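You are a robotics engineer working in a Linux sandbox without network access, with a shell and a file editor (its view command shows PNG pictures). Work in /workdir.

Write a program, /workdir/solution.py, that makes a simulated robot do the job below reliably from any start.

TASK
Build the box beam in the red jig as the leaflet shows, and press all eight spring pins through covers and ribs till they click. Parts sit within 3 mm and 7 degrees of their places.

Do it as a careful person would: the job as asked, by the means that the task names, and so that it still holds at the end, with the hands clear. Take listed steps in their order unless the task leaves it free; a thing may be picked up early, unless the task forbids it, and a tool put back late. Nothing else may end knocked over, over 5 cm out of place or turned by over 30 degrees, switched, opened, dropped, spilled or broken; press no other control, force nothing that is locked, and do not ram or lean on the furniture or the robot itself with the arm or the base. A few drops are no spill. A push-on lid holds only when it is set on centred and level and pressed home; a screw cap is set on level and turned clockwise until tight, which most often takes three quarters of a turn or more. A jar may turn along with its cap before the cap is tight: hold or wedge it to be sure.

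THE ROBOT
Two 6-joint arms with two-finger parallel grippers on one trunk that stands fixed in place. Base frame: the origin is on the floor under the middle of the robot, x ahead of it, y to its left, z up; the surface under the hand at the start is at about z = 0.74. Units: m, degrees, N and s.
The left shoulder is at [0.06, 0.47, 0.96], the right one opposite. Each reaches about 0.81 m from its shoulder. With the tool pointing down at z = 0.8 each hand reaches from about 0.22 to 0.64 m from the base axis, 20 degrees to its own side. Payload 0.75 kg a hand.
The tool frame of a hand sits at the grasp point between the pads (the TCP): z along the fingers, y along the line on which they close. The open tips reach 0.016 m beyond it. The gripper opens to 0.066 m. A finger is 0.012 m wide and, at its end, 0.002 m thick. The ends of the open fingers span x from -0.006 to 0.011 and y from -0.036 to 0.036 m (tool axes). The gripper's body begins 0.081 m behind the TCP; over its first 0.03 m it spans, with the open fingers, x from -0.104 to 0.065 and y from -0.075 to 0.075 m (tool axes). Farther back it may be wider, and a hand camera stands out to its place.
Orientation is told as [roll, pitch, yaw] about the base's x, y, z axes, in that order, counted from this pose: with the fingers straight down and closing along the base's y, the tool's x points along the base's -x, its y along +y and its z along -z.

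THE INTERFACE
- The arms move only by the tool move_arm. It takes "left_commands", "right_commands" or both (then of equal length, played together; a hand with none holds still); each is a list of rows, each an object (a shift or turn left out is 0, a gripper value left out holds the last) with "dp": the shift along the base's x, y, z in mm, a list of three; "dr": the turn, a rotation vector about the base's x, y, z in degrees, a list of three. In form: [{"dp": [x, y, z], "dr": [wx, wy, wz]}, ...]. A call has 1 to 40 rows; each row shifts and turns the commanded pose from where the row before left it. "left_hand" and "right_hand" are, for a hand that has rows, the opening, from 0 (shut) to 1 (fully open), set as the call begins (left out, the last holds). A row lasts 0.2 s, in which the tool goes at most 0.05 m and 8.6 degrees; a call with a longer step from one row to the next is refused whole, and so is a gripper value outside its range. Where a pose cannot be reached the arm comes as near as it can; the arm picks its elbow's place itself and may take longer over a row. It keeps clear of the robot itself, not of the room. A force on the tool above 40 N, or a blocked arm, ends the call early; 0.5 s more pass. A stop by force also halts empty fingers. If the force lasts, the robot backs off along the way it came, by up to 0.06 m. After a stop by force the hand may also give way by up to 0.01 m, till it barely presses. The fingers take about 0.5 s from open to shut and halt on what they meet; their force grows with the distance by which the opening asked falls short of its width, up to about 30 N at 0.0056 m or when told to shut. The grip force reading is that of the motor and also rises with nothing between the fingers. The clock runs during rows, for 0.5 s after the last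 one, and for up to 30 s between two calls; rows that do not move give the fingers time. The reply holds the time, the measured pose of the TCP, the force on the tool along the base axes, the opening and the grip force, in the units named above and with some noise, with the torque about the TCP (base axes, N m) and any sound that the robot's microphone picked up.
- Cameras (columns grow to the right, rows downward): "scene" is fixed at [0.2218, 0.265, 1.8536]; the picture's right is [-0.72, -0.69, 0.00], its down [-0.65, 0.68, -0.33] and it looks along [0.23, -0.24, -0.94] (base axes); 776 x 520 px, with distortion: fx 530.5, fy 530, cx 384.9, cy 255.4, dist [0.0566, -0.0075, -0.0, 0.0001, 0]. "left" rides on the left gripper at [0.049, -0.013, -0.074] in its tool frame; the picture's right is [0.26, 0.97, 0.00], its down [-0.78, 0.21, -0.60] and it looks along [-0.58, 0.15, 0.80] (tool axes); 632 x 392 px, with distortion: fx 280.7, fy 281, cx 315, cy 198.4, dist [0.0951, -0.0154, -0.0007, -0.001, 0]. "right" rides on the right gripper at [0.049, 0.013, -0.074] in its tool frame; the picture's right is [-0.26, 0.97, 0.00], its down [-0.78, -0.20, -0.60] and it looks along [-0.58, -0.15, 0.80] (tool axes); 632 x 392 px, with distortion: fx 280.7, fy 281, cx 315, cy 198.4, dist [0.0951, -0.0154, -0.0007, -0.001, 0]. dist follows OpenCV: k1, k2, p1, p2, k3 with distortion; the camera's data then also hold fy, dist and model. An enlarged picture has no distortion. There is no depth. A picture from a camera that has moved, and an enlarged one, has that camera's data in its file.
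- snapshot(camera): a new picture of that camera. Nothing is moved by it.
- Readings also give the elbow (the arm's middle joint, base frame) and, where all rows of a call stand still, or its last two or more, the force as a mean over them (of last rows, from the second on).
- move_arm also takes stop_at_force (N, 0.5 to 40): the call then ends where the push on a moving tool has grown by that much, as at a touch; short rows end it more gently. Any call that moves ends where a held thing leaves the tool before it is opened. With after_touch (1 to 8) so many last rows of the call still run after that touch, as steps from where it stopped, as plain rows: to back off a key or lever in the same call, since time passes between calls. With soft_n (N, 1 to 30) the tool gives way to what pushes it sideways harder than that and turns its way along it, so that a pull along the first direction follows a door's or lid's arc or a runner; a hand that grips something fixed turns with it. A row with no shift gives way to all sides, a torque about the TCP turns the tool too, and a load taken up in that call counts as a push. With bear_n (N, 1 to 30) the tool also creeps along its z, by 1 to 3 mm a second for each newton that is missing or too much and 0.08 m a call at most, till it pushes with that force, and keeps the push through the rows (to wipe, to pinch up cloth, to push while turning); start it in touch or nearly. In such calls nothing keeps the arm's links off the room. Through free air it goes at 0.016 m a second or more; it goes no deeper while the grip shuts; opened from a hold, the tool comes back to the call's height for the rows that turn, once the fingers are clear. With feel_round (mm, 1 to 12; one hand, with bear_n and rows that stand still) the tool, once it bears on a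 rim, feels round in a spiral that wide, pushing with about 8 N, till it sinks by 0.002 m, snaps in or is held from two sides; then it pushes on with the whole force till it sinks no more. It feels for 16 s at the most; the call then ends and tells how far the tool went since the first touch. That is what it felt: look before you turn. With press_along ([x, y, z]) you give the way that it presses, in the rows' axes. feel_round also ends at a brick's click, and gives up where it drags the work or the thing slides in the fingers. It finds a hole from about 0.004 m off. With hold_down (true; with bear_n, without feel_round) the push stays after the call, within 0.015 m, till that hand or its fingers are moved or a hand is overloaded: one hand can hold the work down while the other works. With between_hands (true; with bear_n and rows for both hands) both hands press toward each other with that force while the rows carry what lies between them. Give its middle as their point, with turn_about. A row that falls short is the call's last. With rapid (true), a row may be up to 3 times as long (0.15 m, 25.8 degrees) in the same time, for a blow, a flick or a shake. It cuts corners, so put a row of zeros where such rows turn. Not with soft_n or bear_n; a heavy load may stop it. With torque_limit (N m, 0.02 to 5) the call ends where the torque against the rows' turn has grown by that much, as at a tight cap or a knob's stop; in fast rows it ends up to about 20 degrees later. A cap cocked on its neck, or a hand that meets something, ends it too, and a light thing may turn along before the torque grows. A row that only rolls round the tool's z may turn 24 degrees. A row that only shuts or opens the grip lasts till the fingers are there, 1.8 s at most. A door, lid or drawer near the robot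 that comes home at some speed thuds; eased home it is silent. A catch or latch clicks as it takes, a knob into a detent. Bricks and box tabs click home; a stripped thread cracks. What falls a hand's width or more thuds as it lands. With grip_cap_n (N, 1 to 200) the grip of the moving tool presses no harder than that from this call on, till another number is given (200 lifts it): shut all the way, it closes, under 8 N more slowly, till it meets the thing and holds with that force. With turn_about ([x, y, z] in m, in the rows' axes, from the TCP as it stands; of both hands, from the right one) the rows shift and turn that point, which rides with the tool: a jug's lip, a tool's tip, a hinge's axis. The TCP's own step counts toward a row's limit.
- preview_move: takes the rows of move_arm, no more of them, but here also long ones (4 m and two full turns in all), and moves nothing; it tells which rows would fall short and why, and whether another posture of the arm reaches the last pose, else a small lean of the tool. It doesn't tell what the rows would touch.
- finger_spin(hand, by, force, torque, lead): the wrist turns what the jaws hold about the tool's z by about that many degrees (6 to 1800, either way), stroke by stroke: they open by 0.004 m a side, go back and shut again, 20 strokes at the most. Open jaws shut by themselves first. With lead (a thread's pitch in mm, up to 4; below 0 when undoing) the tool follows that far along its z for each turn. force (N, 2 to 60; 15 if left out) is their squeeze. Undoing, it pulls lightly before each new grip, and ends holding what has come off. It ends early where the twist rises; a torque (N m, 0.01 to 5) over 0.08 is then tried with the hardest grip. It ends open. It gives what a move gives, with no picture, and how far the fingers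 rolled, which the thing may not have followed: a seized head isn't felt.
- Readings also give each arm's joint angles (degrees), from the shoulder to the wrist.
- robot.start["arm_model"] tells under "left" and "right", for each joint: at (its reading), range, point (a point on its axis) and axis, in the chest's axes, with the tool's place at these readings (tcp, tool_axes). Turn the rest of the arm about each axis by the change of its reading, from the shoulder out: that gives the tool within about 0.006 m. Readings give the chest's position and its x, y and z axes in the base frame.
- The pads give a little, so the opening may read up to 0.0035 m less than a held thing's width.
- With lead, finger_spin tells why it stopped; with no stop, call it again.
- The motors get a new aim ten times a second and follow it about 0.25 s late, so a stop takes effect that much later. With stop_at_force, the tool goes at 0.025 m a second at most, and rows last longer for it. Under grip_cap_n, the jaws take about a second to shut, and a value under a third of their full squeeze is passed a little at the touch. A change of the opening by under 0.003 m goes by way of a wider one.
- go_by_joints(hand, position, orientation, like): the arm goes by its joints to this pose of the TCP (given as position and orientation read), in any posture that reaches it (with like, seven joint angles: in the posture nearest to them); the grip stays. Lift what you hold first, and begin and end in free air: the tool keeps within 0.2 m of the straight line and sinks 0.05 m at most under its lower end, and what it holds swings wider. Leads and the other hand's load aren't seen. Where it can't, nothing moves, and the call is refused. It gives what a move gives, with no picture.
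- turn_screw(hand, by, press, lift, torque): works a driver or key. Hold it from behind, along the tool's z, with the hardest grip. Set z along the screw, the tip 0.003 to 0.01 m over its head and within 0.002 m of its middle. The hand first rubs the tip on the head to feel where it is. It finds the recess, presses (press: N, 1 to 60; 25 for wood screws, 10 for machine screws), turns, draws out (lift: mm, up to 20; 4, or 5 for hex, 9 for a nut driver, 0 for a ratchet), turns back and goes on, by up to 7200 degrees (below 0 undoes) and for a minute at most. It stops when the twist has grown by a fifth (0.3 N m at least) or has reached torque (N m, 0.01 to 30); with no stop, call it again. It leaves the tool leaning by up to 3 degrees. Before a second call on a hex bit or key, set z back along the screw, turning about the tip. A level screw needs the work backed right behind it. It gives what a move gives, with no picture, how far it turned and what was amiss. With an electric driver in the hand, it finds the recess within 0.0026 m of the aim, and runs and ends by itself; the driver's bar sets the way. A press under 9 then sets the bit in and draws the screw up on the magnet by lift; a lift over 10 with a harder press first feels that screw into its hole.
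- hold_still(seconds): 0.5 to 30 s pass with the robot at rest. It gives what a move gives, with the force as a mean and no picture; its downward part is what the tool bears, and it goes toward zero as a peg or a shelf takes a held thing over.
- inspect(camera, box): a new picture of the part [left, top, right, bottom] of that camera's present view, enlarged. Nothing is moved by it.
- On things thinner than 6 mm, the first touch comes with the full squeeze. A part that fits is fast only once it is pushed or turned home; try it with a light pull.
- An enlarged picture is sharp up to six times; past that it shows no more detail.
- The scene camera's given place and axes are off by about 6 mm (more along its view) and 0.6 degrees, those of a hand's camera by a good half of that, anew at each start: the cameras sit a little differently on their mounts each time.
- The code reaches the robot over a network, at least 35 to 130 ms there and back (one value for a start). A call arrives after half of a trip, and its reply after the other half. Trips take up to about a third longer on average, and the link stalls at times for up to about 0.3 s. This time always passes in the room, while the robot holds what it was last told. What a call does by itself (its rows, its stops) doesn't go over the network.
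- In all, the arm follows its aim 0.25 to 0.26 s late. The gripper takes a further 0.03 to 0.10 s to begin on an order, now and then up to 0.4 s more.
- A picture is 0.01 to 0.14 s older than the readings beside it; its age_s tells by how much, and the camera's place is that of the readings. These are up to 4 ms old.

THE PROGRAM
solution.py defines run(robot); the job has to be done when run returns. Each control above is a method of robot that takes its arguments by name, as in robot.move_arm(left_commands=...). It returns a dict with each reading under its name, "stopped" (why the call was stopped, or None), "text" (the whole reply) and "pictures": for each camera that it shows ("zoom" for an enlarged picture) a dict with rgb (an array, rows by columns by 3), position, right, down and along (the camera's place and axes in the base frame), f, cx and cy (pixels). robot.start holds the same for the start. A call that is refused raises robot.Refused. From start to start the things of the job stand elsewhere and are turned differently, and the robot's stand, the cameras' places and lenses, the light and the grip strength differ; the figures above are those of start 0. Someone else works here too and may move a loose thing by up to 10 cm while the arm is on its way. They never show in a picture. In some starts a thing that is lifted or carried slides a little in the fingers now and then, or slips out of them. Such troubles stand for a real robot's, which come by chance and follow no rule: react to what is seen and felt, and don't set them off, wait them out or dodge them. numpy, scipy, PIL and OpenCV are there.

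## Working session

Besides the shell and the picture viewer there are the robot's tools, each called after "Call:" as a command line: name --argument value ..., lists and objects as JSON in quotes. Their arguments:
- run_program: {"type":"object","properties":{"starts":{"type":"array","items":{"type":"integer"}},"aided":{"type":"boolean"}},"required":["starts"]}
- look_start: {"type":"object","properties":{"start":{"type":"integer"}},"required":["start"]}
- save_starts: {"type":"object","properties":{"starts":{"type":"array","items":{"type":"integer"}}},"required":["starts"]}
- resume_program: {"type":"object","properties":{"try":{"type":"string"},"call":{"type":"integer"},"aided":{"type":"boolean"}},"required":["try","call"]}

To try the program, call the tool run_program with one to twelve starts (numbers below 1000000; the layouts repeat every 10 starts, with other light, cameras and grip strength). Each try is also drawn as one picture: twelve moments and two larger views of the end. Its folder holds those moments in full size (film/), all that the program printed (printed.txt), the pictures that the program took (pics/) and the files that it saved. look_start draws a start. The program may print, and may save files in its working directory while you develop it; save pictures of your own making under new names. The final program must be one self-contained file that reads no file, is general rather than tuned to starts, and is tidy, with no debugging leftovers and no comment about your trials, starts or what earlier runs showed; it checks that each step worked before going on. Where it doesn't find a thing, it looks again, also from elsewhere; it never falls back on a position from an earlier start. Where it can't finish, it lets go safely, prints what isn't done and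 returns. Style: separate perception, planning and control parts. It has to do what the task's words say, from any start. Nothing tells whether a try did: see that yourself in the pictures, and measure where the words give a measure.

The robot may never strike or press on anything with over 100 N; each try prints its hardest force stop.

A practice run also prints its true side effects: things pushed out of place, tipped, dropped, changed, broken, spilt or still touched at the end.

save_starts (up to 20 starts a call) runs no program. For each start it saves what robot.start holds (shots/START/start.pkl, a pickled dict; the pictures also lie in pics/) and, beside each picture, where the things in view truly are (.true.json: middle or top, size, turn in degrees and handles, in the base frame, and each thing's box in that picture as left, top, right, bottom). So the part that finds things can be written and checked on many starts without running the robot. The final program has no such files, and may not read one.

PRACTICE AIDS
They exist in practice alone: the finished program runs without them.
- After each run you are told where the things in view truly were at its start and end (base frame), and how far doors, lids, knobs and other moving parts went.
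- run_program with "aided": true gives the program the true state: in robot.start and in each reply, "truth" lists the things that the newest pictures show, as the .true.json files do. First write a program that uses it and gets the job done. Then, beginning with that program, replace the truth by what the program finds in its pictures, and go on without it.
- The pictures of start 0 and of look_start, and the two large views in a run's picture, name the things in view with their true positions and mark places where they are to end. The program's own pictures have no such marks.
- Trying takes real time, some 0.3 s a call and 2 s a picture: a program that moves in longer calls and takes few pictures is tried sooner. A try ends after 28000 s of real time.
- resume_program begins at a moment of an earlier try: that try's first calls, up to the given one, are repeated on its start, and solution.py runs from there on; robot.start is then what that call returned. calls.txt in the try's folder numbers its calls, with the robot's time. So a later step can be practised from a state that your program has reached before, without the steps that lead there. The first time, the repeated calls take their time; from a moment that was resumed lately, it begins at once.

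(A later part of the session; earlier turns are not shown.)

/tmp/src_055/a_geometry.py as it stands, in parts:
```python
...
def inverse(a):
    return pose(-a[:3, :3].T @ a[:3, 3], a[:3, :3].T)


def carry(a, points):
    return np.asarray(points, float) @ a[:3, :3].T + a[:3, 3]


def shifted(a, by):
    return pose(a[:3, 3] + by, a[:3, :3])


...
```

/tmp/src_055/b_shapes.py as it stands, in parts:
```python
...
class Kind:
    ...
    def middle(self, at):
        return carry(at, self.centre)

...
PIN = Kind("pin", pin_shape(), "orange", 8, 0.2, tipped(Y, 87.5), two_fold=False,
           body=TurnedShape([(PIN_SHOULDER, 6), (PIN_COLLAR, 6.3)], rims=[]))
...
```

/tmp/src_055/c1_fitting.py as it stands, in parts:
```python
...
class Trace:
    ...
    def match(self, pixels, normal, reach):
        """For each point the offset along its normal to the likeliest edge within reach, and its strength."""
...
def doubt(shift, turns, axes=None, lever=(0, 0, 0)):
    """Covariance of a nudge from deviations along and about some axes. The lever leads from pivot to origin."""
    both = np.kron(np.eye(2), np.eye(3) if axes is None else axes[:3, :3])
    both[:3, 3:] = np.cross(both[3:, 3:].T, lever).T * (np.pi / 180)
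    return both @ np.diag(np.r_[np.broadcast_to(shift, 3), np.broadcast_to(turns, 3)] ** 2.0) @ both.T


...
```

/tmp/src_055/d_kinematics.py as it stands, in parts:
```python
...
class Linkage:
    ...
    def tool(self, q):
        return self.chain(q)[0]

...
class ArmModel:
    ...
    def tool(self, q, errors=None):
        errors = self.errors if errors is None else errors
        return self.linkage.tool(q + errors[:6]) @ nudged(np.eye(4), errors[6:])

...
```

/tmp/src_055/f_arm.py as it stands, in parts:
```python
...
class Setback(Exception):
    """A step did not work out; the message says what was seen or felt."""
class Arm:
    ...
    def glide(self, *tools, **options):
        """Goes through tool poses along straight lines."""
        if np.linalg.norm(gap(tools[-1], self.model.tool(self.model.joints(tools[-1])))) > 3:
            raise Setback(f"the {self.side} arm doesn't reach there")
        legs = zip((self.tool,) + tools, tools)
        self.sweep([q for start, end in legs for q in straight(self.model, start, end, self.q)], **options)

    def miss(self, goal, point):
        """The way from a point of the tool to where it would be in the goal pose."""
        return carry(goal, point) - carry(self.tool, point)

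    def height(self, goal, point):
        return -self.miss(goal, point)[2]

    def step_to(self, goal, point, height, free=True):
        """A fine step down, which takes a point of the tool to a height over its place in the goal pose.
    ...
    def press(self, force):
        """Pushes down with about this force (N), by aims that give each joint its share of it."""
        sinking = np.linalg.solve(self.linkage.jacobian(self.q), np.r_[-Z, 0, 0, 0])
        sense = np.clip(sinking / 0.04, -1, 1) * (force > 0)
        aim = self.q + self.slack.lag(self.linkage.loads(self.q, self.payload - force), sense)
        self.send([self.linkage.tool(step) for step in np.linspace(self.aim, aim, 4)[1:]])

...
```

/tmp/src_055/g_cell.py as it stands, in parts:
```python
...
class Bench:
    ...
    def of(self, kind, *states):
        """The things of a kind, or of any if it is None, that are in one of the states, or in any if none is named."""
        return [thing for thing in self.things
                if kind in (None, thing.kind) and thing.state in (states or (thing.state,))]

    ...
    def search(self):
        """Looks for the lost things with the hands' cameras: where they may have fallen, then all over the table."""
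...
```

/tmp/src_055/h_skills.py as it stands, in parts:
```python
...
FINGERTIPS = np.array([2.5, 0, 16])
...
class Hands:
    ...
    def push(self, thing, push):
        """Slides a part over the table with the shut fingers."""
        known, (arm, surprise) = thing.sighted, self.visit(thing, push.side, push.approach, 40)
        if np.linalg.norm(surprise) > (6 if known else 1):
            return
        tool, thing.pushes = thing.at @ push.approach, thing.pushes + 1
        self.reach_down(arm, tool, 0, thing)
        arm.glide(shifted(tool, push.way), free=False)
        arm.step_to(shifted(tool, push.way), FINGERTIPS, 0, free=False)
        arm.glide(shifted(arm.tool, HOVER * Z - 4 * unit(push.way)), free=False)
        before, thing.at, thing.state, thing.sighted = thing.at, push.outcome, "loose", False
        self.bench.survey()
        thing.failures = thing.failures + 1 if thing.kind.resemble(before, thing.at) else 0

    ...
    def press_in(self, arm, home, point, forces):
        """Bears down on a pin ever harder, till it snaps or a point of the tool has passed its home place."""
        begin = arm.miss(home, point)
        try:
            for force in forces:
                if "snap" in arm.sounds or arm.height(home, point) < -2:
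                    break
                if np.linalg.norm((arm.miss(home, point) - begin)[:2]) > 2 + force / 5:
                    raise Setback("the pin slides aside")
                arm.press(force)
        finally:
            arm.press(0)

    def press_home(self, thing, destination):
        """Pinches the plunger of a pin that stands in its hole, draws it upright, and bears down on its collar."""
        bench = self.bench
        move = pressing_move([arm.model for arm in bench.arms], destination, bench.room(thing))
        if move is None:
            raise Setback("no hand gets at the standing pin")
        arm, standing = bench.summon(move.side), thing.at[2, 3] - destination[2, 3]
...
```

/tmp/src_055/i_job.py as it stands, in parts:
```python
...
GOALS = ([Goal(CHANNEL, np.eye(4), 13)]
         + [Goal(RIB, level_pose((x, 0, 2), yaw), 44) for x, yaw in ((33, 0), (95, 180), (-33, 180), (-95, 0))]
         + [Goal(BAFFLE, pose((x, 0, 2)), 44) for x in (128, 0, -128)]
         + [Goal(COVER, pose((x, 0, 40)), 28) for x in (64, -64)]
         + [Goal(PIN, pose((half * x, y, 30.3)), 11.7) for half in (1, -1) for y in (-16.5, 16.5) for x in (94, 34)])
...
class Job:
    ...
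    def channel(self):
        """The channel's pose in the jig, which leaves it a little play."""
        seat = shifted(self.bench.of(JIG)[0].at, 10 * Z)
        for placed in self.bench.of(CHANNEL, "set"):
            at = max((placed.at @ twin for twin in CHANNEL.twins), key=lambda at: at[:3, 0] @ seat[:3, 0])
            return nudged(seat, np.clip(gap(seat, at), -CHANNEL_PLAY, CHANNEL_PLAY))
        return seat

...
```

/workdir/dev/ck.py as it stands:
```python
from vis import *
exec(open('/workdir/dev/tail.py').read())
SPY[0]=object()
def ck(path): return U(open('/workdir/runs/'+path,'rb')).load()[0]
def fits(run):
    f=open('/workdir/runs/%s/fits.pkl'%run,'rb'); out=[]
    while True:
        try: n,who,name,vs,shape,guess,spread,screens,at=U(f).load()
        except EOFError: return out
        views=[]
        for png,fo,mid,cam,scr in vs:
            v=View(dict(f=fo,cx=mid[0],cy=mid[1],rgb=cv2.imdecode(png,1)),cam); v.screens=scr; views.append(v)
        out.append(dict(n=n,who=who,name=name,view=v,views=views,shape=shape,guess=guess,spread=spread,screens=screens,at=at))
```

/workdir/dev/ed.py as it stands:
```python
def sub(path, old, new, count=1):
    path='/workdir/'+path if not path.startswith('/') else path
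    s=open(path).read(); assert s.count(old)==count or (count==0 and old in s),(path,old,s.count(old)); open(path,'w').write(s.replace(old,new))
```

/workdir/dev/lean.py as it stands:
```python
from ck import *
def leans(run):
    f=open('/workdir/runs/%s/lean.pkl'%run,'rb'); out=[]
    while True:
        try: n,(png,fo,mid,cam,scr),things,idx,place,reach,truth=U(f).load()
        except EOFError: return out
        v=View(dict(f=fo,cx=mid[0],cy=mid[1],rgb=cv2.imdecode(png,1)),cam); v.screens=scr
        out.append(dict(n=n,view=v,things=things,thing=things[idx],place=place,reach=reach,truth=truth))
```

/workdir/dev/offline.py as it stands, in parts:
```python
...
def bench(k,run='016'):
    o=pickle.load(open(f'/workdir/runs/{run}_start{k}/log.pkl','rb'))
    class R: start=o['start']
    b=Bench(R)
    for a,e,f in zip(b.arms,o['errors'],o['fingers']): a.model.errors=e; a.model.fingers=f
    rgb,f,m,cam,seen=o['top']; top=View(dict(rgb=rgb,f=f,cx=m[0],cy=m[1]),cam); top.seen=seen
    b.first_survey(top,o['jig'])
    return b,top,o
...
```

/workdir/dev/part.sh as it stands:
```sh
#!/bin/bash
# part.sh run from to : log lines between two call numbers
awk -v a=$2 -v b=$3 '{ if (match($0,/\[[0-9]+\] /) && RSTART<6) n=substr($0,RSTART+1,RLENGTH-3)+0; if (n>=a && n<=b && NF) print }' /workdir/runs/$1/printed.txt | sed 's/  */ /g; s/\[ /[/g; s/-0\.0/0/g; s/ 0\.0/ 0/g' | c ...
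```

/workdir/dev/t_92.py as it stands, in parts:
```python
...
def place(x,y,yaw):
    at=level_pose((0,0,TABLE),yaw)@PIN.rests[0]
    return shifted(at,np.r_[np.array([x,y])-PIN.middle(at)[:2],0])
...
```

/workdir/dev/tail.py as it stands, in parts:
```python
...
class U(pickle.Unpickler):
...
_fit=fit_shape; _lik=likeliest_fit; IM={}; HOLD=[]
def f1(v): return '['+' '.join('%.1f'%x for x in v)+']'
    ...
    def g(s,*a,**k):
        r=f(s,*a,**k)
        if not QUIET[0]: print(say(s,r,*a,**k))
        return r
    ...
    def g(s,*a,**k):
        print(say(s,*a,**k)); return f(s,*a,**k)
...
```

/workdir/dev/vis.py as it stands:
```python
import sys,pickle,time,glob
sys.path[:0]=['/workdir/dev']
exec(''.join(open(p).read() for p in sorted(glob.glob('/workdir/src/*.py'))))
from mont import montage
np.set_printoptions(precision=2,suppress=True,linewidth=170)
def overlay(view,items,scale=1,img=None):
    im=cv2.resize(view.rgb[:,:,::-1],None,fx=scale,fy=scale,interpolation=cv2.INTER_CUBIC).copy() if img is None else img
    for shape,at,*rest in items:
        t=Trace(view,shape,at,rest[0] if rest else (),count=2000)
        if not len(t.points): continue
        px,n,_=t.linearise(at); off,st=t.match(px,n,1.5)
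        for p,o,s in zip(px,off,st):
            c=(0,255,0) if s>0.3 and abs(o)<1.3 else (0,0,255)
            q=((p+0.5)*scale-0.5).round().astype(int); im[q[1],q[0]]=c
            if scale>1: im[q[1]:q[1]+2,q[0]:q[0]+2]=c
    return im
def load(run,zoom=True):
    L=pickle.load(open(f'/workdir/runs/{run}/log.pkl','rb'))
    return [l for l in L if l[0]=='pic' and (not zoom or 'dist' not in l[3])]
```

```bash
cd /workdir; cat src/g_cell.py
```

```text
# ======================================================================================
# CONTROL: what is known of the table, and how the robot looks for it
# ======================================================================================

SURVEYED = np.array([200, -680]), np.array([900, 680])
SEARCHED = [np.array([x, side * y, TABLE]) for side in (-1, 1)
            for x, y in ((400, 110), (650, 110), (720, 350), (560, 520), (400, 350))]


class Thing:
    """A thing on the bench. It is loose on the table, held, set in the beam, perched on something, fixed, or lost.

    Its haunts are where it is looked for if it slips: where it was taken from, where it was going, where it was lost.
    """

    def __init__(self, kind, at, state="loose"):
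        self.kind, self.at, self.state = kind, at, state
        self.in_hand, self.grasp, self.haunts = None, None, []
        self.failures, self.pushes, self.sighted = 0, 0, False

    def lies(self):
        return self.state not in ("held", "lost")

    def settle(self, at):
        """Takes a pose that a hand's camera has found."""
        self.at, self.state, self.sighted = self.kind.tidy(at), "loose" if self.kind.lies_flat(at) else "perched", True

    def held_grasp(self):
        return Grasp(inverse(self.in_hand), self.grasp.point, self.grasp.width, 0, self.grasp.fine)

    def slip_doubt(self, tool, slide, swing, side):
        """Doubt about a held part, which may slide and swing between the pads, but only a little across them."""
        lever = -(tool @ self.in_hand)[:3, :3] @ self.grasp.point
        return doubt((slide, side / 3 + 0.1, slide), (side, swing, side), tool, lever)


def covered(view, things):
    """The pixels that these things take up."""
    taken = np.zeros(view.seen.shape, bool)
    for thing in filter(Thing.lies, things):
        rim = 1 if thing.state == "loose" else 7
        taken |= cv2.dilate(silhouette(view, thing.kind.shape, thing.at), np.ones((rim, rim))) > 0
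    return taken


class Bench:
    """The two arms, the cameras, and the things that they have found."""

    def __init__(self, robot):
        self.robot = robot
        self.arms = [Arm(robot, "left"), Arm(robot, "right")]
        self.things, self.table_edge, self.refuted = [], 290.0, []
        self.scene = View(robot.start["pictures"]["scene"])

    def of(self, kind, *states):
        """The things of a kind, or of any if it is None, that are in one of the states, or in any if none is named."""
        return [thing for thing in self.things
                if kind in (None, thing.kind) and thing.state in (states or (thing.state,))]

    def shapes(self, *left_out):
        return [(thing.kind.shape, thing.at) for thing in self.things if thing not in left_out and thing.lies()]

    def obstacles(self, *left_out):
        return self.shapes(*left_out) + [(PLATFORM, np.eye(4))]

    def room(self, *left_out):
        return Room(self.obstacles(*left_out))

    def other(self, arm):
        return self.arms[arm is self.arms[0]]

    def room_for(self, arm):
        other = self.other(arm)
        return Room(self.obstacles() + [(shape, other.tool @ at) for shape, at in other.carried()])

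    def park(self, *arms):
        for arm in arms:
            arm.park(self.room_for(arm))

    def summon(self, side):
        """The arm of that side, once the other is out of its way."""
        arm = self.arms[side == "right"]
        self.park(self.other(arm))
        return arm

    def look_at(self, target, slope, earlier_views=()):
        """A hand's picture of a place from about that many degrees above the table, from a new side if it can be."""
        sights = [unit(target - view.camera[:3, 3]) for view in earlier_views]

        def dislike(sight):
            repeats = sum(max(4 - angle_between(sight, earlier) / 10, 0) for earlier in sights)
            return ((90 - angle_between(sight, -Z) - slope) / 20) ** 2 + repeats

        for arm in sorted(self.arms, key=lambda arm: np.linalg.norm(target - arm.linkage.shoulder) + 250 * arm.parked):
            tool = best_view(arm.model, target, (170, 230, 310), self.room(), dislike)
            if tool is not None:
                self.summon(arm.side).travel(tool, self.room(), FULL_OPENING)
                return arm.look()
        return None

    def recognise(self, view, thing):
        """Takes the pose of a thing that lies about from a hand's picture; tells whether it was there."""
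        kind, screens = thing.kind, self.shapes(thing)
        if thing.state == "perched":
            fit = likeliest_fit([view], kind, thing.at, [doubt(1, 1.5), doubt(3, 6)], screens)
        else:
            fit = resting_fit(view, kind, thing.at, screens)
        there = fit.shows(kind, thing.at)
        if there:
            thing.at = kind.tidy(fit.at)
        doubtful = not fit.shows(kind) or thing.state == "loose" and buried(kind, fit.at, screens) > 4
        if doubtful and (kind in PLATES or thing.state == "perched"):
            for fit in self.leaning_fits(view, thing, kind.middle(thing.at), 70)[:1]:
                if fit.merit > 0.48:
                    thing.settle(fit.at)
                    return True
        return there

    def occupied(self, thing, at):
        """Whether another thing of the same kind is known to be there."""
        return any(thing.kind.overlap(at, other.at)
                   for other in self.of(thing.kind) if other is not thing and other.lies())

    def refute(self, thing):
        """Gives a thing up for lost; only a hand's camera may find it in the same place again."""
        thing.state = "lost"
        self.refuted.append((thing.kind, thing.at))

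    def seen_place(self, view, place):
        """Where a pose in the beam lies for this picture's arm, going by the jig and by what is built."""
        marks = [thing for thing in self.of(JIG) + self.of(None, "set") if thing.kind is not PIN]
        screens = [(thing.kind.shape, thing.at)
                   for thing in self.of(None, "held", "loose", "perched") + self.of(PIN, "set")]
        beam = joined([(thing.kind.shape, inverse(place) @ thing.at) for thing in marks])
        fit = fit_shape([view], beam, place, doubt(1.5, 0.3), screens)
        return fit.at if fit.shows(JIG) else place

    def true_up(self, view, place):
        """The view, with its camera moved so that the beam round that place is seen where it is."""
        view.camera = place @ inverse(self.seen_place(view, place)) @ view.camera
        return view

    def scene_views(self, low, high):
        """Enlarged pictures of the scene camera that cover a patch of the table."""
        grid = np.stack(np.meshgrid(*(np.arange(a, b, 20.0) for a, b in zip(low, high)), [TABLE]), -1).reshape(-1, 3)
        pixels = self.scene.project(grid)
        pixels = pixels[self.scene.shows(pixels)]
        distance = np.linalg.norm(np.median(grid, axis=0) - self.scene.camera[:3, 3])
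        size = self.scene.size * min(0.8 * self.scene.f / distance, 1.0)
        views = []
        while len(pixels):
            corner = np.clip(pixels[pixels[:, 0].argmin()] - 20, 0, None)
            corner[1] = pixels[pixels[:, 0] < corner[0] + size[0] - 20, 1].min() - 20
            corner = np.clip(corner, 0, self.scene.size - size)
            box = np.r_[corner, corner + size].astype(int).tolist()
            views.append(View(self.robot.inspect(camera="scene", box=box)["pictures"]["zoom"], self.scene.camera))
            first = np.where(corner > 0, corner + 8, -1)
            last = np.where(corner + size < self.scene.size - 1, corner + size - 8, 1e4)
            pixels = pixels[~((pixels > first) & (pixels < last)).all(1)]
        return views

    def calibrate(self, jig):
        """Each hand looks at the jig and at its own fingers from several sides. Gives the jig's true pose."""
        calibration = Calibration([arm.model for arm in self.arms], jig)
        for arm in self.arms:
            outward = 1 if arm.side == "left" else -1
            for tilt, swing, roll, opening in ((5, 0, 0, 66), (25, -40, -60, 50), (35, 0, -140, 66),
                                               (45, 25, 120, 36), (20, 45, 70, 66), (30, -35, 160, 50)):
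                target = calibration.jig()[:3, 3] + 50 * outward * Y
                tool = viewpoint(arm.model, target, 230, tilt, outward * swing, outward * roll)
                arm.travel(tool, self.room(), opening)
                view = arm.look()
                view.camera, view.screens = np.eye(4), []
                fit = fit_shape([view], fingers_shape(arm.width), arm.model.told_fingers, doubt(4.5, 0.35))
                if fit.support > 0.5:
                    calibration.see_fingers(arm.model, fit)
                view.camera, view.screens = arm.model.camera(arm.q), [(fingers_shape(arm.width), arm.tool)]
                spread = calibration.expected_doubt(arm.model, arm.q)
                fit = fit_shape([view], JIG.shape, calibration.jig(), spread, tries=10)
                if fit.support > 0.5:
                    calibration.see_jig(arm.model, arm.q, inverse(view.camera) @ fit.at, fit.spread)
            self.park(arm)
        return calibration.jig()

    def close_views(self, places):
        """The hands' pictures of some places, each with its place; they are taken only when asked for.

        A place that comes again is seen from another side.
        """
        views = {}
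        for place in places:
            earlier = views.setdefault(tuple(place), [])
            view = self.look_at(place, 55 if earlier else 70, earlier)
            if view is not None:
                earlier.append(view)
                yield view, place

    def find_jig(self, top):
        """The jig's rough pose: in this top view or, failing that, in a picture of a hand's camera."""
        close_tops = (from_above(view, place, 300) for view, place in self.close_views(SEARCHED))
        for view in itertools.chain([top], close_tops):
            for fit in find_resting(view, self.unexplained(view, colour_masks(view), JIG), JIG):
                return fit.at
        raise Setback("the jig is not to be seen")

    def take_stock(self):
        """Finds the jig, calibrates arms and scene camera on it, and finds everything else."""
        self.park(*self.arms)
        views = self.scene_views(*SURVEYED)
        top = top_view(views, *SURVEYED, 0.8)
        self.add_leaflet(top, colour_masks(top))
        rough_jig = self.find_jig(top)
        seen = fit_shape([top], JIG.shape, rough_jig, doubt((8, 8, 12), (0.1, 0.1, 1))).at
        jig = self.calibrate(rough_jig)
        self.scene.camera = shifted(self.scene.camera, (TABLE - seen[2, 3]) * Z)
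        self.scene.camera = jig @ inverse(level_pose((*seen[:2, 3], TABLE), yaw_of(seen))) @ self.scene.camera
        for view in views:
            view.camera = self.scene.camera
        self.things = []
        self.first_survey(top_view(views, *SURVEYED, 0.8), jig)
        self.search()

    def add_leaflet(self, top, masks):
        leaflet = find_leaflet(top, masks)
        if leaflet is not None:
            self.things.append(Thing(LEAFLET, leaflet, "fixed"))

    def unexplained(self, view, masks, kind):
        """The pixels of a kind's colour that no known thing takes up. Things may lie on the jig, pins on anything."""
        others = [thing for thing in self.things
                  if (thing.kind in (LEAFLET, PIN) if kind is PIN else thing.kind is not JIG)]
        return masks[kind.colour] & ~covered(view, others)

    def first_survey(self, top, jig):
        masks = colour_masks(top)
        self.table_edge = find_table_edge(top)
        self.add_leaflet(top, masks)
        self.things.append(Thing(JIG, jig, "fixed"))
        for fit in find_resting(top, self.unexplained(top, masks, PIN_STAND), PIN_STAND)[:1]:
            self.things.append(Thing(PIN_STAND, fit.at, "fixed"))
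        for fit in find_resting(top, self.unexplained(top, masks, FULL_RACK), FULL_RACK)[:1]:
            self.things += [Thing(RACK, fit.at, "fixed")] + [Thing(BAFFLE, fit.at @ slot) for slot in RACK_SLOTS]
        for kind in (CHANNEL, RIB, BAFFLE, COVER, PIN):
            self.things += [Thing(kind, np.eye(4), "lost") for _ in range(kind.count - len(self.of(kind)))]
        self.find_lost(top, masks)

    def find_lost(self, view, masks, refuted=()):
        """Gives the lost things the places at which the picture shows things of their kind, but for refuted ones.

        A thing keeps the pose that a hand's camera has found if the picture agrees with it.
        """
        for kind in (CHANNEL, RIB, BAFFLE, COVER, PIN):
            for rests in (kind.rests[:1], kind.rests[1:]):
                if not (rests and self.of(kind, "lost")):
                    continue
                for fit in find_resting(view, self.unexplained(view, masks, kind), kind, rests, self.shapes()):
                    lost, clear = self.of(kind, "lost"), fit.merit > (0.38 if kind is PIN else 0.52)
                    taken = [at for other, at in refuted if other is kind]
                    taken += [thing.at for thing in self.of(kind) if thing.lies()]
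                    if lost and clear and not any(kind.overlap(fit.at, at) for at in taken):
                        thing = min(lost, key=lambda thing: kind.apart(thing.at, fit.at))
                        thing.state, thing.sighted = "loose", thing.sighted and kind.resemble(thing.at, fit.at)
                        thing.at = thing.at if thing.sighted else kind.tidy(fit.at)

    def colour_weights(self, view, thing):
        """How far each pixel of a hand's picture speaks for a small part being there. The fingers say nothing."""
        kind = thing.kind
        view.seen = cv2.dilate(silhouette(view, *view.screens[0]), np.ones((9, 9))) == 0
        known = covered(view, [other for other in self.things
                               if other is not thing and other.kind in (kind, PIN, RACK, LEAFLET)])
        for jig in self.of(JIG) * (kind is BAFFLE):
            known |= cv2.dilate(silhouette(view, jig_blocks(), jig.at), np.ones((7, 7))) > 0
        return (np.where(shade_mask(view, kind), np.where(known, 0.1, 1), -0.7) * view.seen).astype(np.float32)

    def leaning_fits(self, view, thing, place, reach, hints=()):
        """The best few distinct fits of a thing that needn't lie flat.

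        They start from its haunts and other hints, from its last pose, and from where its colour is left over.
        """
        kind, screens = thing.kind, self.shapes(thing)
        others = [other for other in self.of(kind) + self.of(LEAFLET) + self.of(RACK) if other is not thing]
        spreads = [doubt(1, 1.5), doubt(4, 6)]
        fits = [likeliest_fit([view], kind, at, spreads, screens) for at in [*thing.haunts, *hints]]
        if kind in PLATES:
            top = from_above(view, place, reach)
            left_over = colour_masks(top)[kind.colour] & ~covered(top, others)
            fallen = shifted(thing.at, buried(kind, thing.at, screens) * Z)
            guesses = [thing.at] if kind is CHANNEL else kind.flips(thing.at)
            guesses += [fallen] + colour_guesses(top, left_over, kind)
            fits += [leaning_fit(view, kind, guess, screens) for guess in guesses]
        if kind is not CHANNEL:
            weights = self.colour_weights(view, thing)
            fits += tumbled_fits(view, weights, kind, place, reach, screens)
            for fit in fits:
                fit.merit += max(colour_match(view, weights, kind, fit.at) - 0.4, 0) / 4
        best, fewest = [], 38 if kind is PIN else 60
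        for fit in sorted(fits, key=lambda fit: -fit.merit):
            sound = fit.points > fewest and fit.firmness > 0.22 and not self.occupied(thing, fit.at)
            if sound and not any(kind.alike(fit.at, other.at) for other in best):
                best.append(fit)
        return best[:3]

    def find_leaning(self, view, thing, place):
        """A thing in an odd pose is easily mistaken, so a look from another side has to bear the last one out."""
        kind, views, fits = thing.kind, [view], self.leaning_fits(view, thing, place, 200)
        while fits and fits[0].merit > 0.42 and len(views) < 3:
            middle = kind.middle(fits[0].at)
            views.append(self.look_at(middle, 50, views))
            if views[-1] is None:
                return
            earlier, fits = fits, self.leaning_fits(views[-1], thing, middle, 60, [fit.at for fit in fits])
            pairs = [(one.merit + two.merit, max(one, two, key=lambda fit: fit.merit))
                     for one in earlier for two in fits if two.merit > 0.4 and kind.alike(one.at, two.at)]
            merit, fit = max(pairs, key=lambda pair: pair[0], default=(0, None))
            if merit > 0.93:
                return thing.settle(fit.at)

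    def survey(self):
        """Finds the loose things anew, but for the baffles, which stand nearly edge-on to the scene camera."""
        self.park(*self.arms)
        top = top_view(self.scene_views(*SURVEYED), *SURVEYED, 0.8)
        for thing in self.of(None, "loose"):
            if thing.kind is not BAFFLE:
                thing.state = "lost"
        self.find_lost(top, colour_masks(top), self.refuted)
        self.search()

    def search(self):
        """Looks for the lost things with the hands' cameras: where they may have fallen, then all over the table."""
        traces = [thing.kind.middle(at) for thing in self.of(None, "lost") for at in [thing.at] + thing.haunts]
        traces = [np.r_[trace[:2], TABLE + 30] for trace in traces if trace[2] > TABLE - 10]
        places = itertools.takewhile(lambda _: self.of(None, "lost"), traces + SEARCHED + 2 * traces)
        for view, place in self.close_views(places):
            top = from_above(view, place, 200)
            self.find_lost(top, colour_masks(top))
            for thing in self.of(None, "lost"):
                self.find_leaning(view, thing, place)
```

```bash
cd /workdir/dev; cat > /tmp/q.py <<'E'
from lean import *
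def moves(run):
    f=open('/workdir/runs/%s/moves.pkl'%run,'rb')
    while True:
        try: yield pickle.load(f)
        except EOFError: return
job=ck('055_start124/ck_689.pkl'); b=job.bench; arm=b.arms[1]
print([(t.kind.name,f1(t.kind.middle(t.at))) for t in b.things if t.state in('fixed','loose')])
for mv in moves('055_start124'):
    if 696<=mv['n']<=700:
        t=arm.model.tool(mv['q']); print(mv['n'],mv['who'],len(mv['commands']),'F',f1(mv['F']),'tips',f1(carry(t,FINGERTIPS)),'lag',f1(mv['aim']-mv['q']))
        if mv['n']==699: print(np.array([carry(c,FINGERTIPS) for c in [mv['c0'],*mv['commands']]]).round(1))
E
python3 - <<'E'
exec(open('/tmp/q.py').read())
E
ls ../runs/055_start124/v69* ../runs/055_start124/v70*
```

```text
[('leaflet', '[773.2 -52.2 873.4]'), ('jig', '[510.9 -46.7 751.3]'), ('pin stand', '[539.1 -327.4 748.5]'), ('rack', '[552.0 233.6 750.7]'), ('pin', '[511.3 -413.4 746.5]')]
696 sweep 7 F [2.0 0.5 3.8] tips [474.4 -408.0 752.3] lag [0.1 -0.2 -0.1 0.2 -0.1 -0.1]
697 nudge 2 F [-0.3 0.5 3.7] tips [473.9 -408.4 745.0] lag [-0.1 -0.3 -0.1 0.2 -0.2 -0.3]
698 nudge 2 F [-8.6 -2.2 2.9] tips [474.3 -407.6 741.2] lag [0.1 -0.2 -0.7 0.2 0.1 -0.0]
699 sweep 10 F [6.9 0.2 -0.8] tips [486.7 -414.0 740.7] lag [0.0 0.0 0.0 0.0 0.0 0.0]
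[[ 479.6 -400.   745.4]
 [ 479.9 -402.5  745.4]
 [ 484.  -404.   745.5]
 [ 491.3 -406.6  745.7]
 [ 501.6 -410.8  745.9]
 [ 514.7 -415.8  746.2]
 [ 524.  -419.4  746.4]
 [ 530.1 -421.9  746.6]
 [ 533.2 -423.2  746.7]
 [ 535.2 -424.   746.7]
 [ 535.2 -424.   746.7]]
700 sweep 8 F [0.8 0.7 -7.3] tips [492.5 -412.4 793.0] lag [-0.1 -1.0 -0.7 0.1 0.9 -0.5]
../runs/055_start124/v692.jpg
../runs/055_start124/v695.jpgls: cannot access '../runs/055_start124/v70*': No such file or directory
```

```bash
cd /workdir; ls runs/055_start123 | grep -v '^v\|^ck'; ls runs/055_start123/film; grep -n "BUILD IN pin" runs/055_start123/printed.txt | cut -c1-100; awk '/BUILD IN pin \[ *34. +-16.5/{f=1} f{print} /checkpoint/{if(f)exit}' runs/055_start123/printed.txt | sed 's/  */ /g' | grep -v seen_pl | cut -c1-130
```

```text
calls.txt
film
film.png
fits.pkl
moves.pkl
pics
printed.txt
solution.py
00_0s.png
01_53s.png
02_121s.png
03_184s.png
04_271s.png
05_436s.png
06_610s.png
07_951s.png
08_1122s.png
09_1313s.png
10_1623s.png
11_1823s.png
435:BUILD IN pin [ 94.  -16.5  30.3] by left t49L bend 73
464:BUILD IN pin [ 34.  -16.5  30.3] by right t48H bend 45
518:BUILD IN pin [94.  16.5 30.3] by left t49L bend 78
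539:BUILD IN pin [94.  16.5 30.3] by left t47L bend 76
541:BUILD IN pin [94.  16.5 30.3] by left t33L bend 70
572:BUILD IN pin [34.  16.5 30.3] by right t53L bend 45
618:BUILD IN pin [-94.  -16.5  30.3] by right t48L bend 67
667:BUILD IN pin [-34.  -16.5  30.3] by right t48L bend 59
722:BUILD IN pin [-94.   16.5  30.3] by right t47L bend 70
775:BUILD IN pin [-34.   16.5  30.3] by right t48L bend 55
BUILD IN pin [ 34. -16.5 30.3] by right t48H bend 45
 [502] hold #0 0.59/0.52 0.66/0.63 d [-0.1 0.0 0.1 -0.1 0.4 -0.0]
 [503] glide [-0.7 0.3 0.4 0.2 -0.2 -0.1]
 [504] step h20 [-0.4 0.3 19.0] rot 0.7
 [505] step h16 [0.2 0.9 16.0] rot 0.7
 [506] glide [1.0 0.0 0.9 0.4 -0.1 -0.4]
 [507] step h20 [-0.6 -0.5 19.0] rot 0.6
 [508] step h16 [-0.9 -0.9 12.2] rot 0.4
 [509] glide [-0.4 -1.6 -2.9 -0.1 0.3 -0.0]
 [510] step h20 [-1.1 -2.4 17.7] rot 0.7
 [511] step h16 [0.5 0.4 16.0] rot 0.5
 [512] hold #0 0.55/0.48 0.61/0.59 d [-0.1 -0.0 -0.1 -0.1 0.1 0.0]
 [513] step h13 [1.7 0.5 13.0] rot 0.5
 [514] step h9 [1.4 0.4 11.0] rot 0.4
 [515] press 4 at [515.1 42.9 828.0] F [4.7 8.4 3.0] w 12.7
 [516] press 8 at [514.7 42.7 826.5] F [3.4 7.1 6.0] w 12.7
 [517] press 11 at [513.9 42.4 824.5] F [3.1 4.9 8.0] w 12.7
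 [518] move_arm: heard: snap
 [518] press 14 at [513.5 42.0 821.1] F [-2.2 -4.3 13.9] w 12.7
 [519] press 0 at [513.6 42.2 821.2] F [-1.0 -1.4 -0.7] w 12.7
 [520] grip 24 -> 23.6 force 0.0
 [521] glide [1.3 0.7 1.2 0.1 0.0 -0.1]
=== checkpoint call 521 (goal 12) t=1187 cpu=64
```

```bash
cd /workdir; python3 - <<'E'
import cv2,glob
im=cv2.imread('runs/055_start123/film.png'); print(im.shape)
p=sorted(glob.glob('runs/055_start123/pics/*right.png'))[-6:]; print(p)
ims=[cv2.resize(cv2.imread(x),None,fx=1.0,fy=1.0) for x in p[-4:]]
import numpy as np
cv2.imwrite('/tmp/a.jpg',np.vstack([np.hstack(ims[:2]),np.hstack(ims[2:])]),[1,85])
E
```

```text
(1000, 1280, 3)
['runs/055_start123/pics/837_right.png', 'runs/055_start123/pics/840_right.png', 'runs/055_start123/pics/847_right.png', 'runs/055_start123/pics/854_right.png', 'runs/055_start123/pics/856_right.png', 'runs/055_start123/pics/863_right.png']
```

View /tmp/a.jpg

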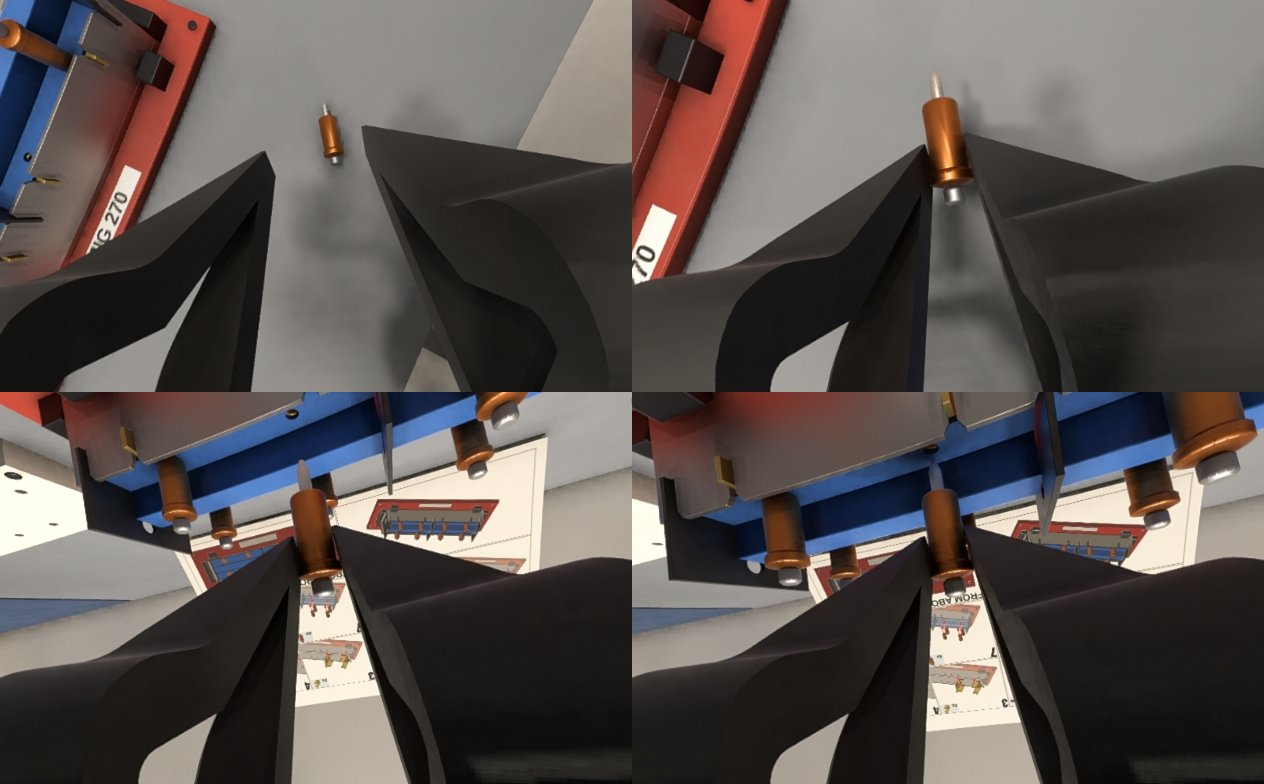

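```bash
cd /workdir/dev; cat > t_h.py <<'E'
from lean import *
import ck as _ck, vis
vis.fit_shape=_ck._fit; vis.likeliest_fit=_ck._lik
run=sys.argv[1]
last=sorted(glob.glob('/workdir/runs/%s/ck_*'%run),key=lambda p:int(p.split('_')[-1][:-4]))[-1]
job=ck(last.split('runs/')[1]); ch=job.channel(); homes=[ch@g.in_channel for g in GOALS[10:]]
print([f1(h[:3,3]) for h in homes])
for r in fits(run):
    if r['who']!='seen_place' or r['n']<int(sys.argv[2]): continue
    v=r['view']; v.camera=r['guess']@inverse(r['at'])@v.camera; out=[]
    for k,h in enumerate(homes):
        scr=[(t.kind.shape,t.at) for t in job.bench.of(None,'set') if np.linalg.norm((t.at-h)[:3,3])>5]
        f=_ck._fit([v],PIN.shape,h,doubt((0.3,0.3,2),0.5),scr)
        out.append('%5.1f'%(f.at-h)[2,3] if f.support>0.45 and f.points>50 else '    .')
    print(r['n'],' '.join(out))
E
python3 t_h.py 055_start123 500
```

```text
['[521.6 106.2 780.3]', '[521.9 46.2 780.3]', '[488.6 106.0 780.3]', '[488.9 46.0 780.3]', '[522.4 -81.8 780.3]', '[522.2 -21.8 780.3]', '[489.4 -82.0 780.3]', '[489.2 -22.0 780.3]']
502  -0.2     .     .     .     .     .     .     .
512   0.0     .     .     .     .     .     .     .
555     .     .     .     .     .     .     .     .
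559     .     .     .     .     .     .     .     .
574     .     .     .     .     .     .     .     .
576     .     .     .     .     .     .     .     .
583     .     .     .     .     .     .     .     .
607  -0.5     .  -0.6     .     .     .     .     .
611  -0.6     .  -0.6     .     .     .     .     .
650     .     .     .     .     .     .     .     .
657     .     .     .     .     .     .     .     .
695     .     .     .     .  -1.4     .     .     .
708     .   1.7     .     .  -0.8     .     .     .
748     .     .     .     .     .  -0.1     .     .
758     .     .     .     .     .     .     .     .
797     .   1.9     .     .  -0.8     .  -1.3     .
804     .   2.0     .  -0.3     .     .  -0.9     .
```

```bash
cd /workdir/dev; cat > t_snap.py <<'E'
from lean import *
import re
def moves(run):
    f=open('/workdir/runs/%s/moves.pkl'%run,'rb')
    while True:
        try: yield pickle.load(f)
        except EOFError: return
for d in sorted(glob.glob('/workdir/runs/%s_*'%sys.argv[1])):
    run=d.split('/')[-1]; last=sorted(glob.glob(d+'/ck_*'),key=lambda p:int(p.split('_')[-1][:-4]))[-1]
    job=ck(last.split('runs/')[1]); M={m['n']:m for m in moves(run)}; out=[]
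    z=lambda n: carry(job.bench.arms[M[n]['side']=='right'].model.tool(M[n]['q']),FINGERTIPS-6*Z)[2]
    L=open(d+'/printed.txt').read().splitlines(); st=None
    for i,l in enumerate(L):
        m=re.match(r' *\[(\d+)\] step h9 \[(.*?)\]',l)
        if m: st=int(m[1]),float(m[2].split()[2])
        m=re.match(r' *\[(\d+)\] move_arm: heard: snap',l)
        if m:
            n=int(m[1]); f=re.search(r'press (\d+)',L[i+1])
            out.append('%4.1f/%s'%(st[1]+z(n)-z(st[0]),f[1] if f else '?'))
    print(run,' '.join(out))
E
python3 t_snap.py 055
```

```text
055_start120 -1.0/14 -1.8/14 -1.4/14 -1.6/14 -1.4/14 -2.2/14 -1.6/14 -1.5/14
055_start121 -0.6/14 -1.4/14 -1.4/11 -1.7/14 -1.6/14 -2.0/14 -1.5/14 -1.7/14
055_start122 -0.6/14 -0.1/14 -0.1/14 -1.1/14 -1.4/14 -0.9/14 -1.3/14 -1.1/14
055_start123 -1.8/14  1.1/14 -0.0/14 -1.0/14 -1.9/14 -0.8/14 -0.9/17 -0.7/14
055_start124  0.3/14 -1.0/14 -1.4/14 -1.8/14 -1.6/14 -1.2/14 -1.3/14 -1.8/14
055_start125  0.8/14  0.3/14 16.3/11 -0.6/14 -0.8/11 -0.8/14 -2.4/14 -2.6/14
055_start126 -1.6/14 -2.2/14 -1.6/14 -1.9/14 -4.0/14 -2.4/14 -1.3/11 -1.7/14
055_start127 -1.5/14 -1.8/14 -1.6/14 -1.8/14 -2.4/14 -1.2/14 -0.9/14 -1.0/14
055_start128 -1.6/14  0.4/11 -4.0/14 -1.7/11 -5.1/14 -0.4/11 -6.5/14 -3.7/14
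055_start129 -0.9/14 -1.0/14 -1.5/14 -2.3/14 -2.3/14 -2.4/14 -2.2/14 -2.2/14
055_start130 -1.1/14 -0.3/14 -0.3/14 -0.5/14 -1.5/14 -0.6/14 -0.6/14 -0.8/14
055_start137 -0.6/14 -0.3/14 -1.3/14 -1.3/14 -0.6/14 -1.1/14 -0.9/14 -1.5/14
```

```bash
cd /workdir; python3 - <<'E'
import sys; sys.path.insert(0,'dev')
from ed import sub
H='src/h_skills.py'
sub(H,'''        """Bears down on a pin ever harder, till it snaps or a point of the tool has passed its home place."""
        begin = arm.miss(home, point)
        try:
            for force in forces:
                if "snap" in arm.sounds or arm.height(home, point) < -2:
                    break
                if np.linalg.norm((arm.miss(home, point) - begin)[:2]) > 2 + force / 5:
                    raise Setback("the pin slides aside")
                arm.press(force)
        finally:
''','''        """Bears down on a pin ever harder, till it snaps or a point of the tool has passed its home place.

        A pin snaps a little before it is right down, so one that may have stopped there gets one more press.
        """
        begin = arm.miss(home, point)
        try:
            for force in forces:
                if "snap" in arm.sounds:
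                    if arm.height(home, point) > -0.5:
                        arm.press(force)
                    break
                if arm.height(home, point) < -2:
                    break
                if np.linalg.norm((arm.miss(home, point) - begin)[:2]) > 2 + force / 5:
                    raise Setback("the pin slides aside")
                arm.press(force)
        finally:
''')
sub(H,'''        arm.glide(shifted(tool, push.way), free=False)
        arm.step_to(''','''        for share in np.linspace(0, 1, int(np.linalg.norm(push.way) / 20) + 2)[1:]:
            arm.glide(shifted(tool, share * push.way), free=False)
            if np.linalg.norm(arm.miss(shifted(tool, share * push.way), FINGERTIPS)) > 10:
                raise Setback(f"the fingers stall as they push the {thing.kind.name}")
        arm.step_to(''')
E
dev/part.sh 055_start125 512 545 170 | grep -v 'glide\|seen_pl'; echo; dev/part.sh 055_start129 346 358 150 | grep -v 'glide\|seen_pl'
```

```text
 [512] hold #0 0.51/0.47 0.60/0.56 d [0.4 -0.1 -0.2 -0.2 -0.2 0]
 [514] step h20 [-1.4 0.2 19.7] rot 0.6
 [515] step h16 [0.9 -1.2 15.0] rot 0.6
 [517] step h20 [-0.3 1.9 19.4] rot 0.7
 [518] step h16 [0.3 -0.1 14.7] rot 0.9
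 [519] hold #0 0.51/0.45 0.56/0.48 d [-0.1 0.1 -0.1 -0.1 0.1 0]
 [520] step h13 [-1.3 0 13.8] rot 0.4
 [521] step h9 [0.3 0.8 9.5] rot 0.4
 [522] press 4 at [492.2 147.5 825.7] F [-4.7 -11.4 9.2] w 12.6
 [523] press 8 at [491.9 147.3 822.9] F [-4.2 -7.3 10.9] w 12.6
 [524] press 11 at [491.9 147.1 821.5] F [-2.7 -7.0 15.3] w 12.6
 [525] press 14 at [492.2 147.5 821.2] F [1.2 2.9 15.6] w 12.6
 [526] move_arm: right hand out of reach, approached as far as the arm can: row 3 (row 3: joint 2 at its end (1 is at the shoulder); short by 005 m and 0 degrees)
!! [526] the right arm's move ended early: out of reach
 [527] press 0 at [491.0 145.7 821.3] F [1.7 2.9 7.9] w 12.6
 [528] hold #0 0.48/0.46 0.51/0.44 0.49/0.43 d [0.0 -0.1 0.1 -0.1 0 0]
 [529] move_arm: right hand out of reach, approached as far as the arm can: row 1 (row 1: the arm is stretched; short by 0 m and 3.0 degrees)
!! [529] the right arm's move ended early: out of reach
the right arm's move ended early: out of reach
SURVEY pin[633 -64 746] pin[292 -86 746] pin[678 -133 747] pin[491 -141 746] pin[447 -120 747]
PRESS HOME [2.2 0.6 2.6 0 0.1 -47.1]

 [346] look_at [553. -118. 785.] from [-62. -164. 150.]
 [346] set #0 0.64/0.62 0.65/0.63 d [-0.2 0 -0.1 0 0 -0.1]
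=== checkpoint call 346 (goal 8) t=811 cpu=39
PICK cover [326. -217. 748.] by right t15H o35 w15 sk[0 0] cost 0.4 final False
 [348] resting_fit 0.66/0.64 n314 d [-0.5 -1.4 -1.6 0.1 -0.3 -0.2]
 [350] step h4 [-0.9 -0.9 3.8] rot 0.7
 [351] step h0 [-0.4 -0.3 -0.3] rot 0.7
 [352] grip 0 -> 15.8 force 23.9
 [354] hold #2 0.22/0.04 0.21/0.02 0.30/0.04 d [0.9 33.4 3.7 -2.9 -0.4 -1.4]
!! [354] the cover is not seen in the fingers
the cover is not seen in the fingers
 [356] hold #2 0.22/0.04 0.22/0.04 0.31/0.08 d [0.9 36.9 4.4 8.3 0.2 0.8]
!! [356] the cover is not seen in the fingers
DISCARD cover
 [358] step h66 [-0.7 -0.5 64.8] rot 0.3
```

```bash
cd /workdir; python3 - <<'E'
import cv2,numpy as np
a=[cv2.resize(cv2.imread('runs/055_start129/v%d.jpg'%n),None,fx=0.5,fy=0.5) for n in (348,354)]
cv2.imwrite('/tmp/a.jpg',np.hstack(a),[1,85])
E
dev/part.sh 055_start129 366 384 150 | grep -v 'glide\|seen_pl\|step'; grep -n "limits" src/*.py
```

```text
 [368] grip 35 -> 34.9 force 0.1
SURVEY cov[436 -236 748] cov[467 -88 749] pin[676 -444 747] pin[429 -393 746] pin[694 -193 746] pin[353 -376 746] pin[346 47 747] pin[323 154 746] pin
PICK cover [467. -88. 749.] by right t15H o35 w15 sk[0 0] cost 0.4 final False
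 [382] resting_fit 0.40/0.29 n285 d [-2.5 -2.1 1.4 -0.1 0.1 -0.6]
 [382] leaning_fits #0 00/0.00 00/0.00 d [0.0 0 0 0 0 0]
PICK cover [463. -90. 759.] by right t12L o35 w15 sk[0 0] cost 0.4 final False
 [384] recognise #0 0.69/0.67 0.69/0.67 d [0.8 0.9 0.1 -0.8 -1.1 -0.4]
src/d_kinematics.py:35:        self.limits = np.array(model["range"])[USED_JOINTS] + np.outer([2, 0.4, 2, 2, 2, 2], [1, -1])
src/d_kinematics.py:36:        self.limits[2, 0] = self.crook + 6
src/d_kinematics.py:136:        room = np.minimum(q - self.linkage.limits[:, 0], self.linkage.limits[:, 1] - q)
src/e_planning.py:122:    corners, limits = np.r_[0, marks[real[1:]], marks[-1]], gain / np.r_[2, np.maximum(bends, gain / top), 2]
src/e_planning.py:125:        speed = min(top, speed + gain, np.sqrt(limits ** 2 + 2 * gain * np.abs(corners - along[-1] - speed / 2)).min())
src/f_arm.py:223:        self.send([self.linkage.tool(aim) for aim in paced(np.clip(aims, *self.linkage.limits.T))], **options)
```

View /tmp/a.jpg

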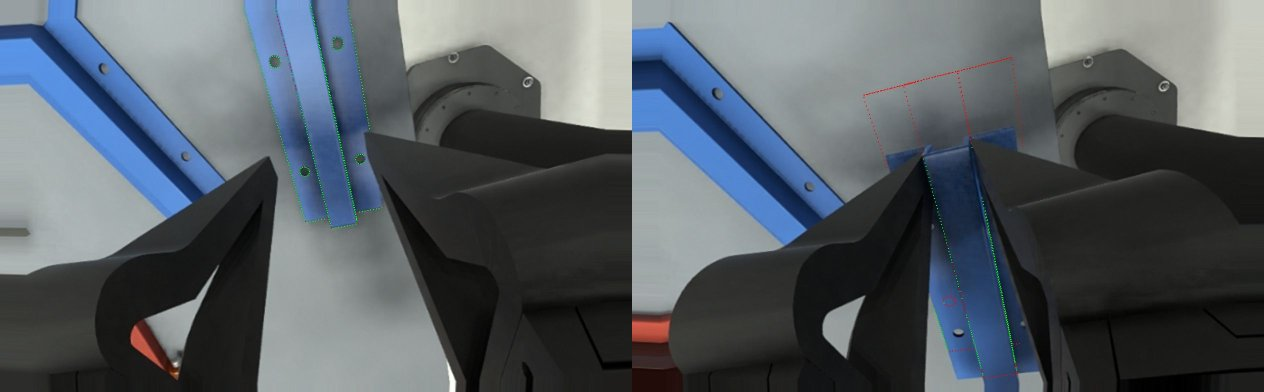

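```bash
cd /workdir; head -30 runs/055_start121/printed.txt | sed 's/  */ /g' | cut -c1-420 | grep -v "step\|glide" | head -8; dev/part.sh 055_start121 676 775 130 | grep -v 'glide\|seen_pl\|step\|00/0.00'
```

```text
SEARCH ['rib', 'rib', 'pin']
lea[794 6 872] jig[508 7 751] pin[ 539 -275 747] rac[547 286 752] baf[547 246 780] baf[547 286 780] baf[547 326 780] cha[412 82 764] rib[391 314 759] rib[612 101 759] rib[641 181 759] rib[667 259 759] cov[ 678 -319 749] cov[628 -83 748] pin[ 325 -114 746] pin[ 328 -306 746] pin[ 401 -261 746] pin[ 280 -177 746] pin[324 -22 747] pin[ 450 -205 746] pin[ 439 -113 746] pin[ 0 0 22]LOST
=== checkpoint call 73 (goal 0) t=278 cpu=32
PICK channel [412. 82. 764.] by left t37H o66.0 w54 sk[0 0] cost 0.4 final True
 [76] resting_fit 0.76/0.64 n555 d [0.8 0.6 -1.1 -0.4 -0.1 0.1]
 [80] grip 0 -> 54.0 force 33.3
 [82] hold #0 0.71/0.66 0.71/0.66 d [-0.1 0.2 0.2 0.3 0.1 -0.1]
BUILD IN channel [0. 0. 0.] by left t37H bend 46
 [676] move_arm: heard: snap
 [676] press 14 at [482.4 -85.9 822.7] F [6.3 9.4 12.1] w 12.7
 [677] press 0 at [482.2 -86.3 823.0] F [-2.4 -6.4 -1.8] w 12.7
 [678] grip 32 -> 31.8 force 0
=== checkpoint call 679 (goal 17) t=1571 cpu=96
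!! [679] no pin is to be seen
no pin is to be seen
SURVEY pin[243 609 747]
PICK pin [243. 609. 747.] by left t27H o32 w12 sk[0 0] cost 0 final False
 [691] resting_fit 0.26/0.10 n87 d [6.6 2.9 -0.1 0 0 2.8]
 [691] resting_fit 0.26/0.08 n86 d [7.5 2.1 0 0 0.1 -1.3]
!! [691] the pin is not where it was
the pin is not where it was
SEARCH ['pin']
 [702] look_at [243. 609. 770.] from [53. 19. 159.]
 [702] LEANING pin None lost [242.9 608.6 746.5] [-1.0 0 0]
 [705] look_at [400. -110. 740.] from [-11. 57. 204.]
 [705] LEANING pin None lost [242.9 608.6 746.5] [-1.0 0 0]
 [708] look_at [650. -110. 740.] from [-117. 73. 277.]
SURVEY pin[527 -185 746]
PICK pin [527. -185. 746.] by right t49L o21 w14 sk[0 0] cost 4.0 final False
 [713] resting_fit 0.69/0.47 n289 d [-0.4 1.3 -0.8 -0.5 -0.1 -0.2]
 [713] resting_fit 0.44/0.42 n70 d [-1.7 -0.2 -0.1 -0.1 -0.5 2.5]
 [713] resting_fit 0.25/0.22 n63 d [-0.1 -4.0 0.3 0.1 0.4 1.9]
PUSH pin [525. -186. 746.] by right t0L way [13. -9. 0.]
 [716] resting_fit 0.72/0.65 n179 d [0.2 0.2 -0.6 -0.3 -0.1 0.5]
 [716] resting_fit 0.49/0.40 n77 d [1.8 0.2 -0.2 0 -0.1 0.8]
 [716] resting_fit 0.37/0.21 n77 d [1.5 -0.1 -0.1 0 0.1 -0.2]
SEARCH ['pin']
 [734] look_at [539. -187. 770.] from [24. -56. 179.]
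SURVEY pin[528 -192 746]
PUSH pin [528. -192. 746.] by right t12H way [57. 16. 0.]
 [738] resting_fit 0.77/0.53 n189 d [-0.1 0.4 -0.7 0 -0.1 -0.1]
 [738] resting_fit 0.50/0.35 n80 d [1.1 4.3 0.1 0 -0.1 2.5]
 [738] resting_fit 0.40/0.25 n81 d [1.0 3.2 0 0 0 -0.9]
PUSH pin [529. -189. 746.] by right t0L way [14. -7. 0.]
 [740] resting_fit 0.78/0.70 n171 d [0.1 -0.3 -0.5 0 -0.1 0.1]
 [740] resting_fit 0.47/0.22 n70 d [0.5 0.3 0 0 0 1.3]
 [740] resting_fit 0.37/0.13 n78 d [0.1 -1.1 0.1 0 0.1 1.8]
SURVEY pin[540 -188 746]
PUSH pin [540. -188. 746.] by right t12L way [-59. 7. 0.]
 [758] resting_fit 0.71/0.63 n87 d [0.2 -1.2 -0.7 -0.2 0 -0.4]
 [758] resting_fit 0.50/0.33 n80 d [0.7 -2.7 -0.1 0 0 -6.6]
 [758] resting_fit 0.33/0.19 n88 d [-0.7 2.5 0 0 0.2 -4.8]
PUSH pin [540. -188. 746.] by right t12H way [-38. 9. 0.]
 [760] resting_fit 0.73/0.66 n111 d [-0.4 -0.3 -0.8 -0.2 0 0]
 [760] resting_fit 0.56/0.35 n84 d [-0.4 -0.1 0 0 0 0.5]
 [760] resting_fit 0.36/0.21 n89 d [-0.1 -1.6 0 0 0.1 3.1]
SURVEY pin[508 -186 746]
PICK pin [508. -186. 746.] by right t15H o65.0 w45.0 sk[0 0] cost 0.8 final False
```

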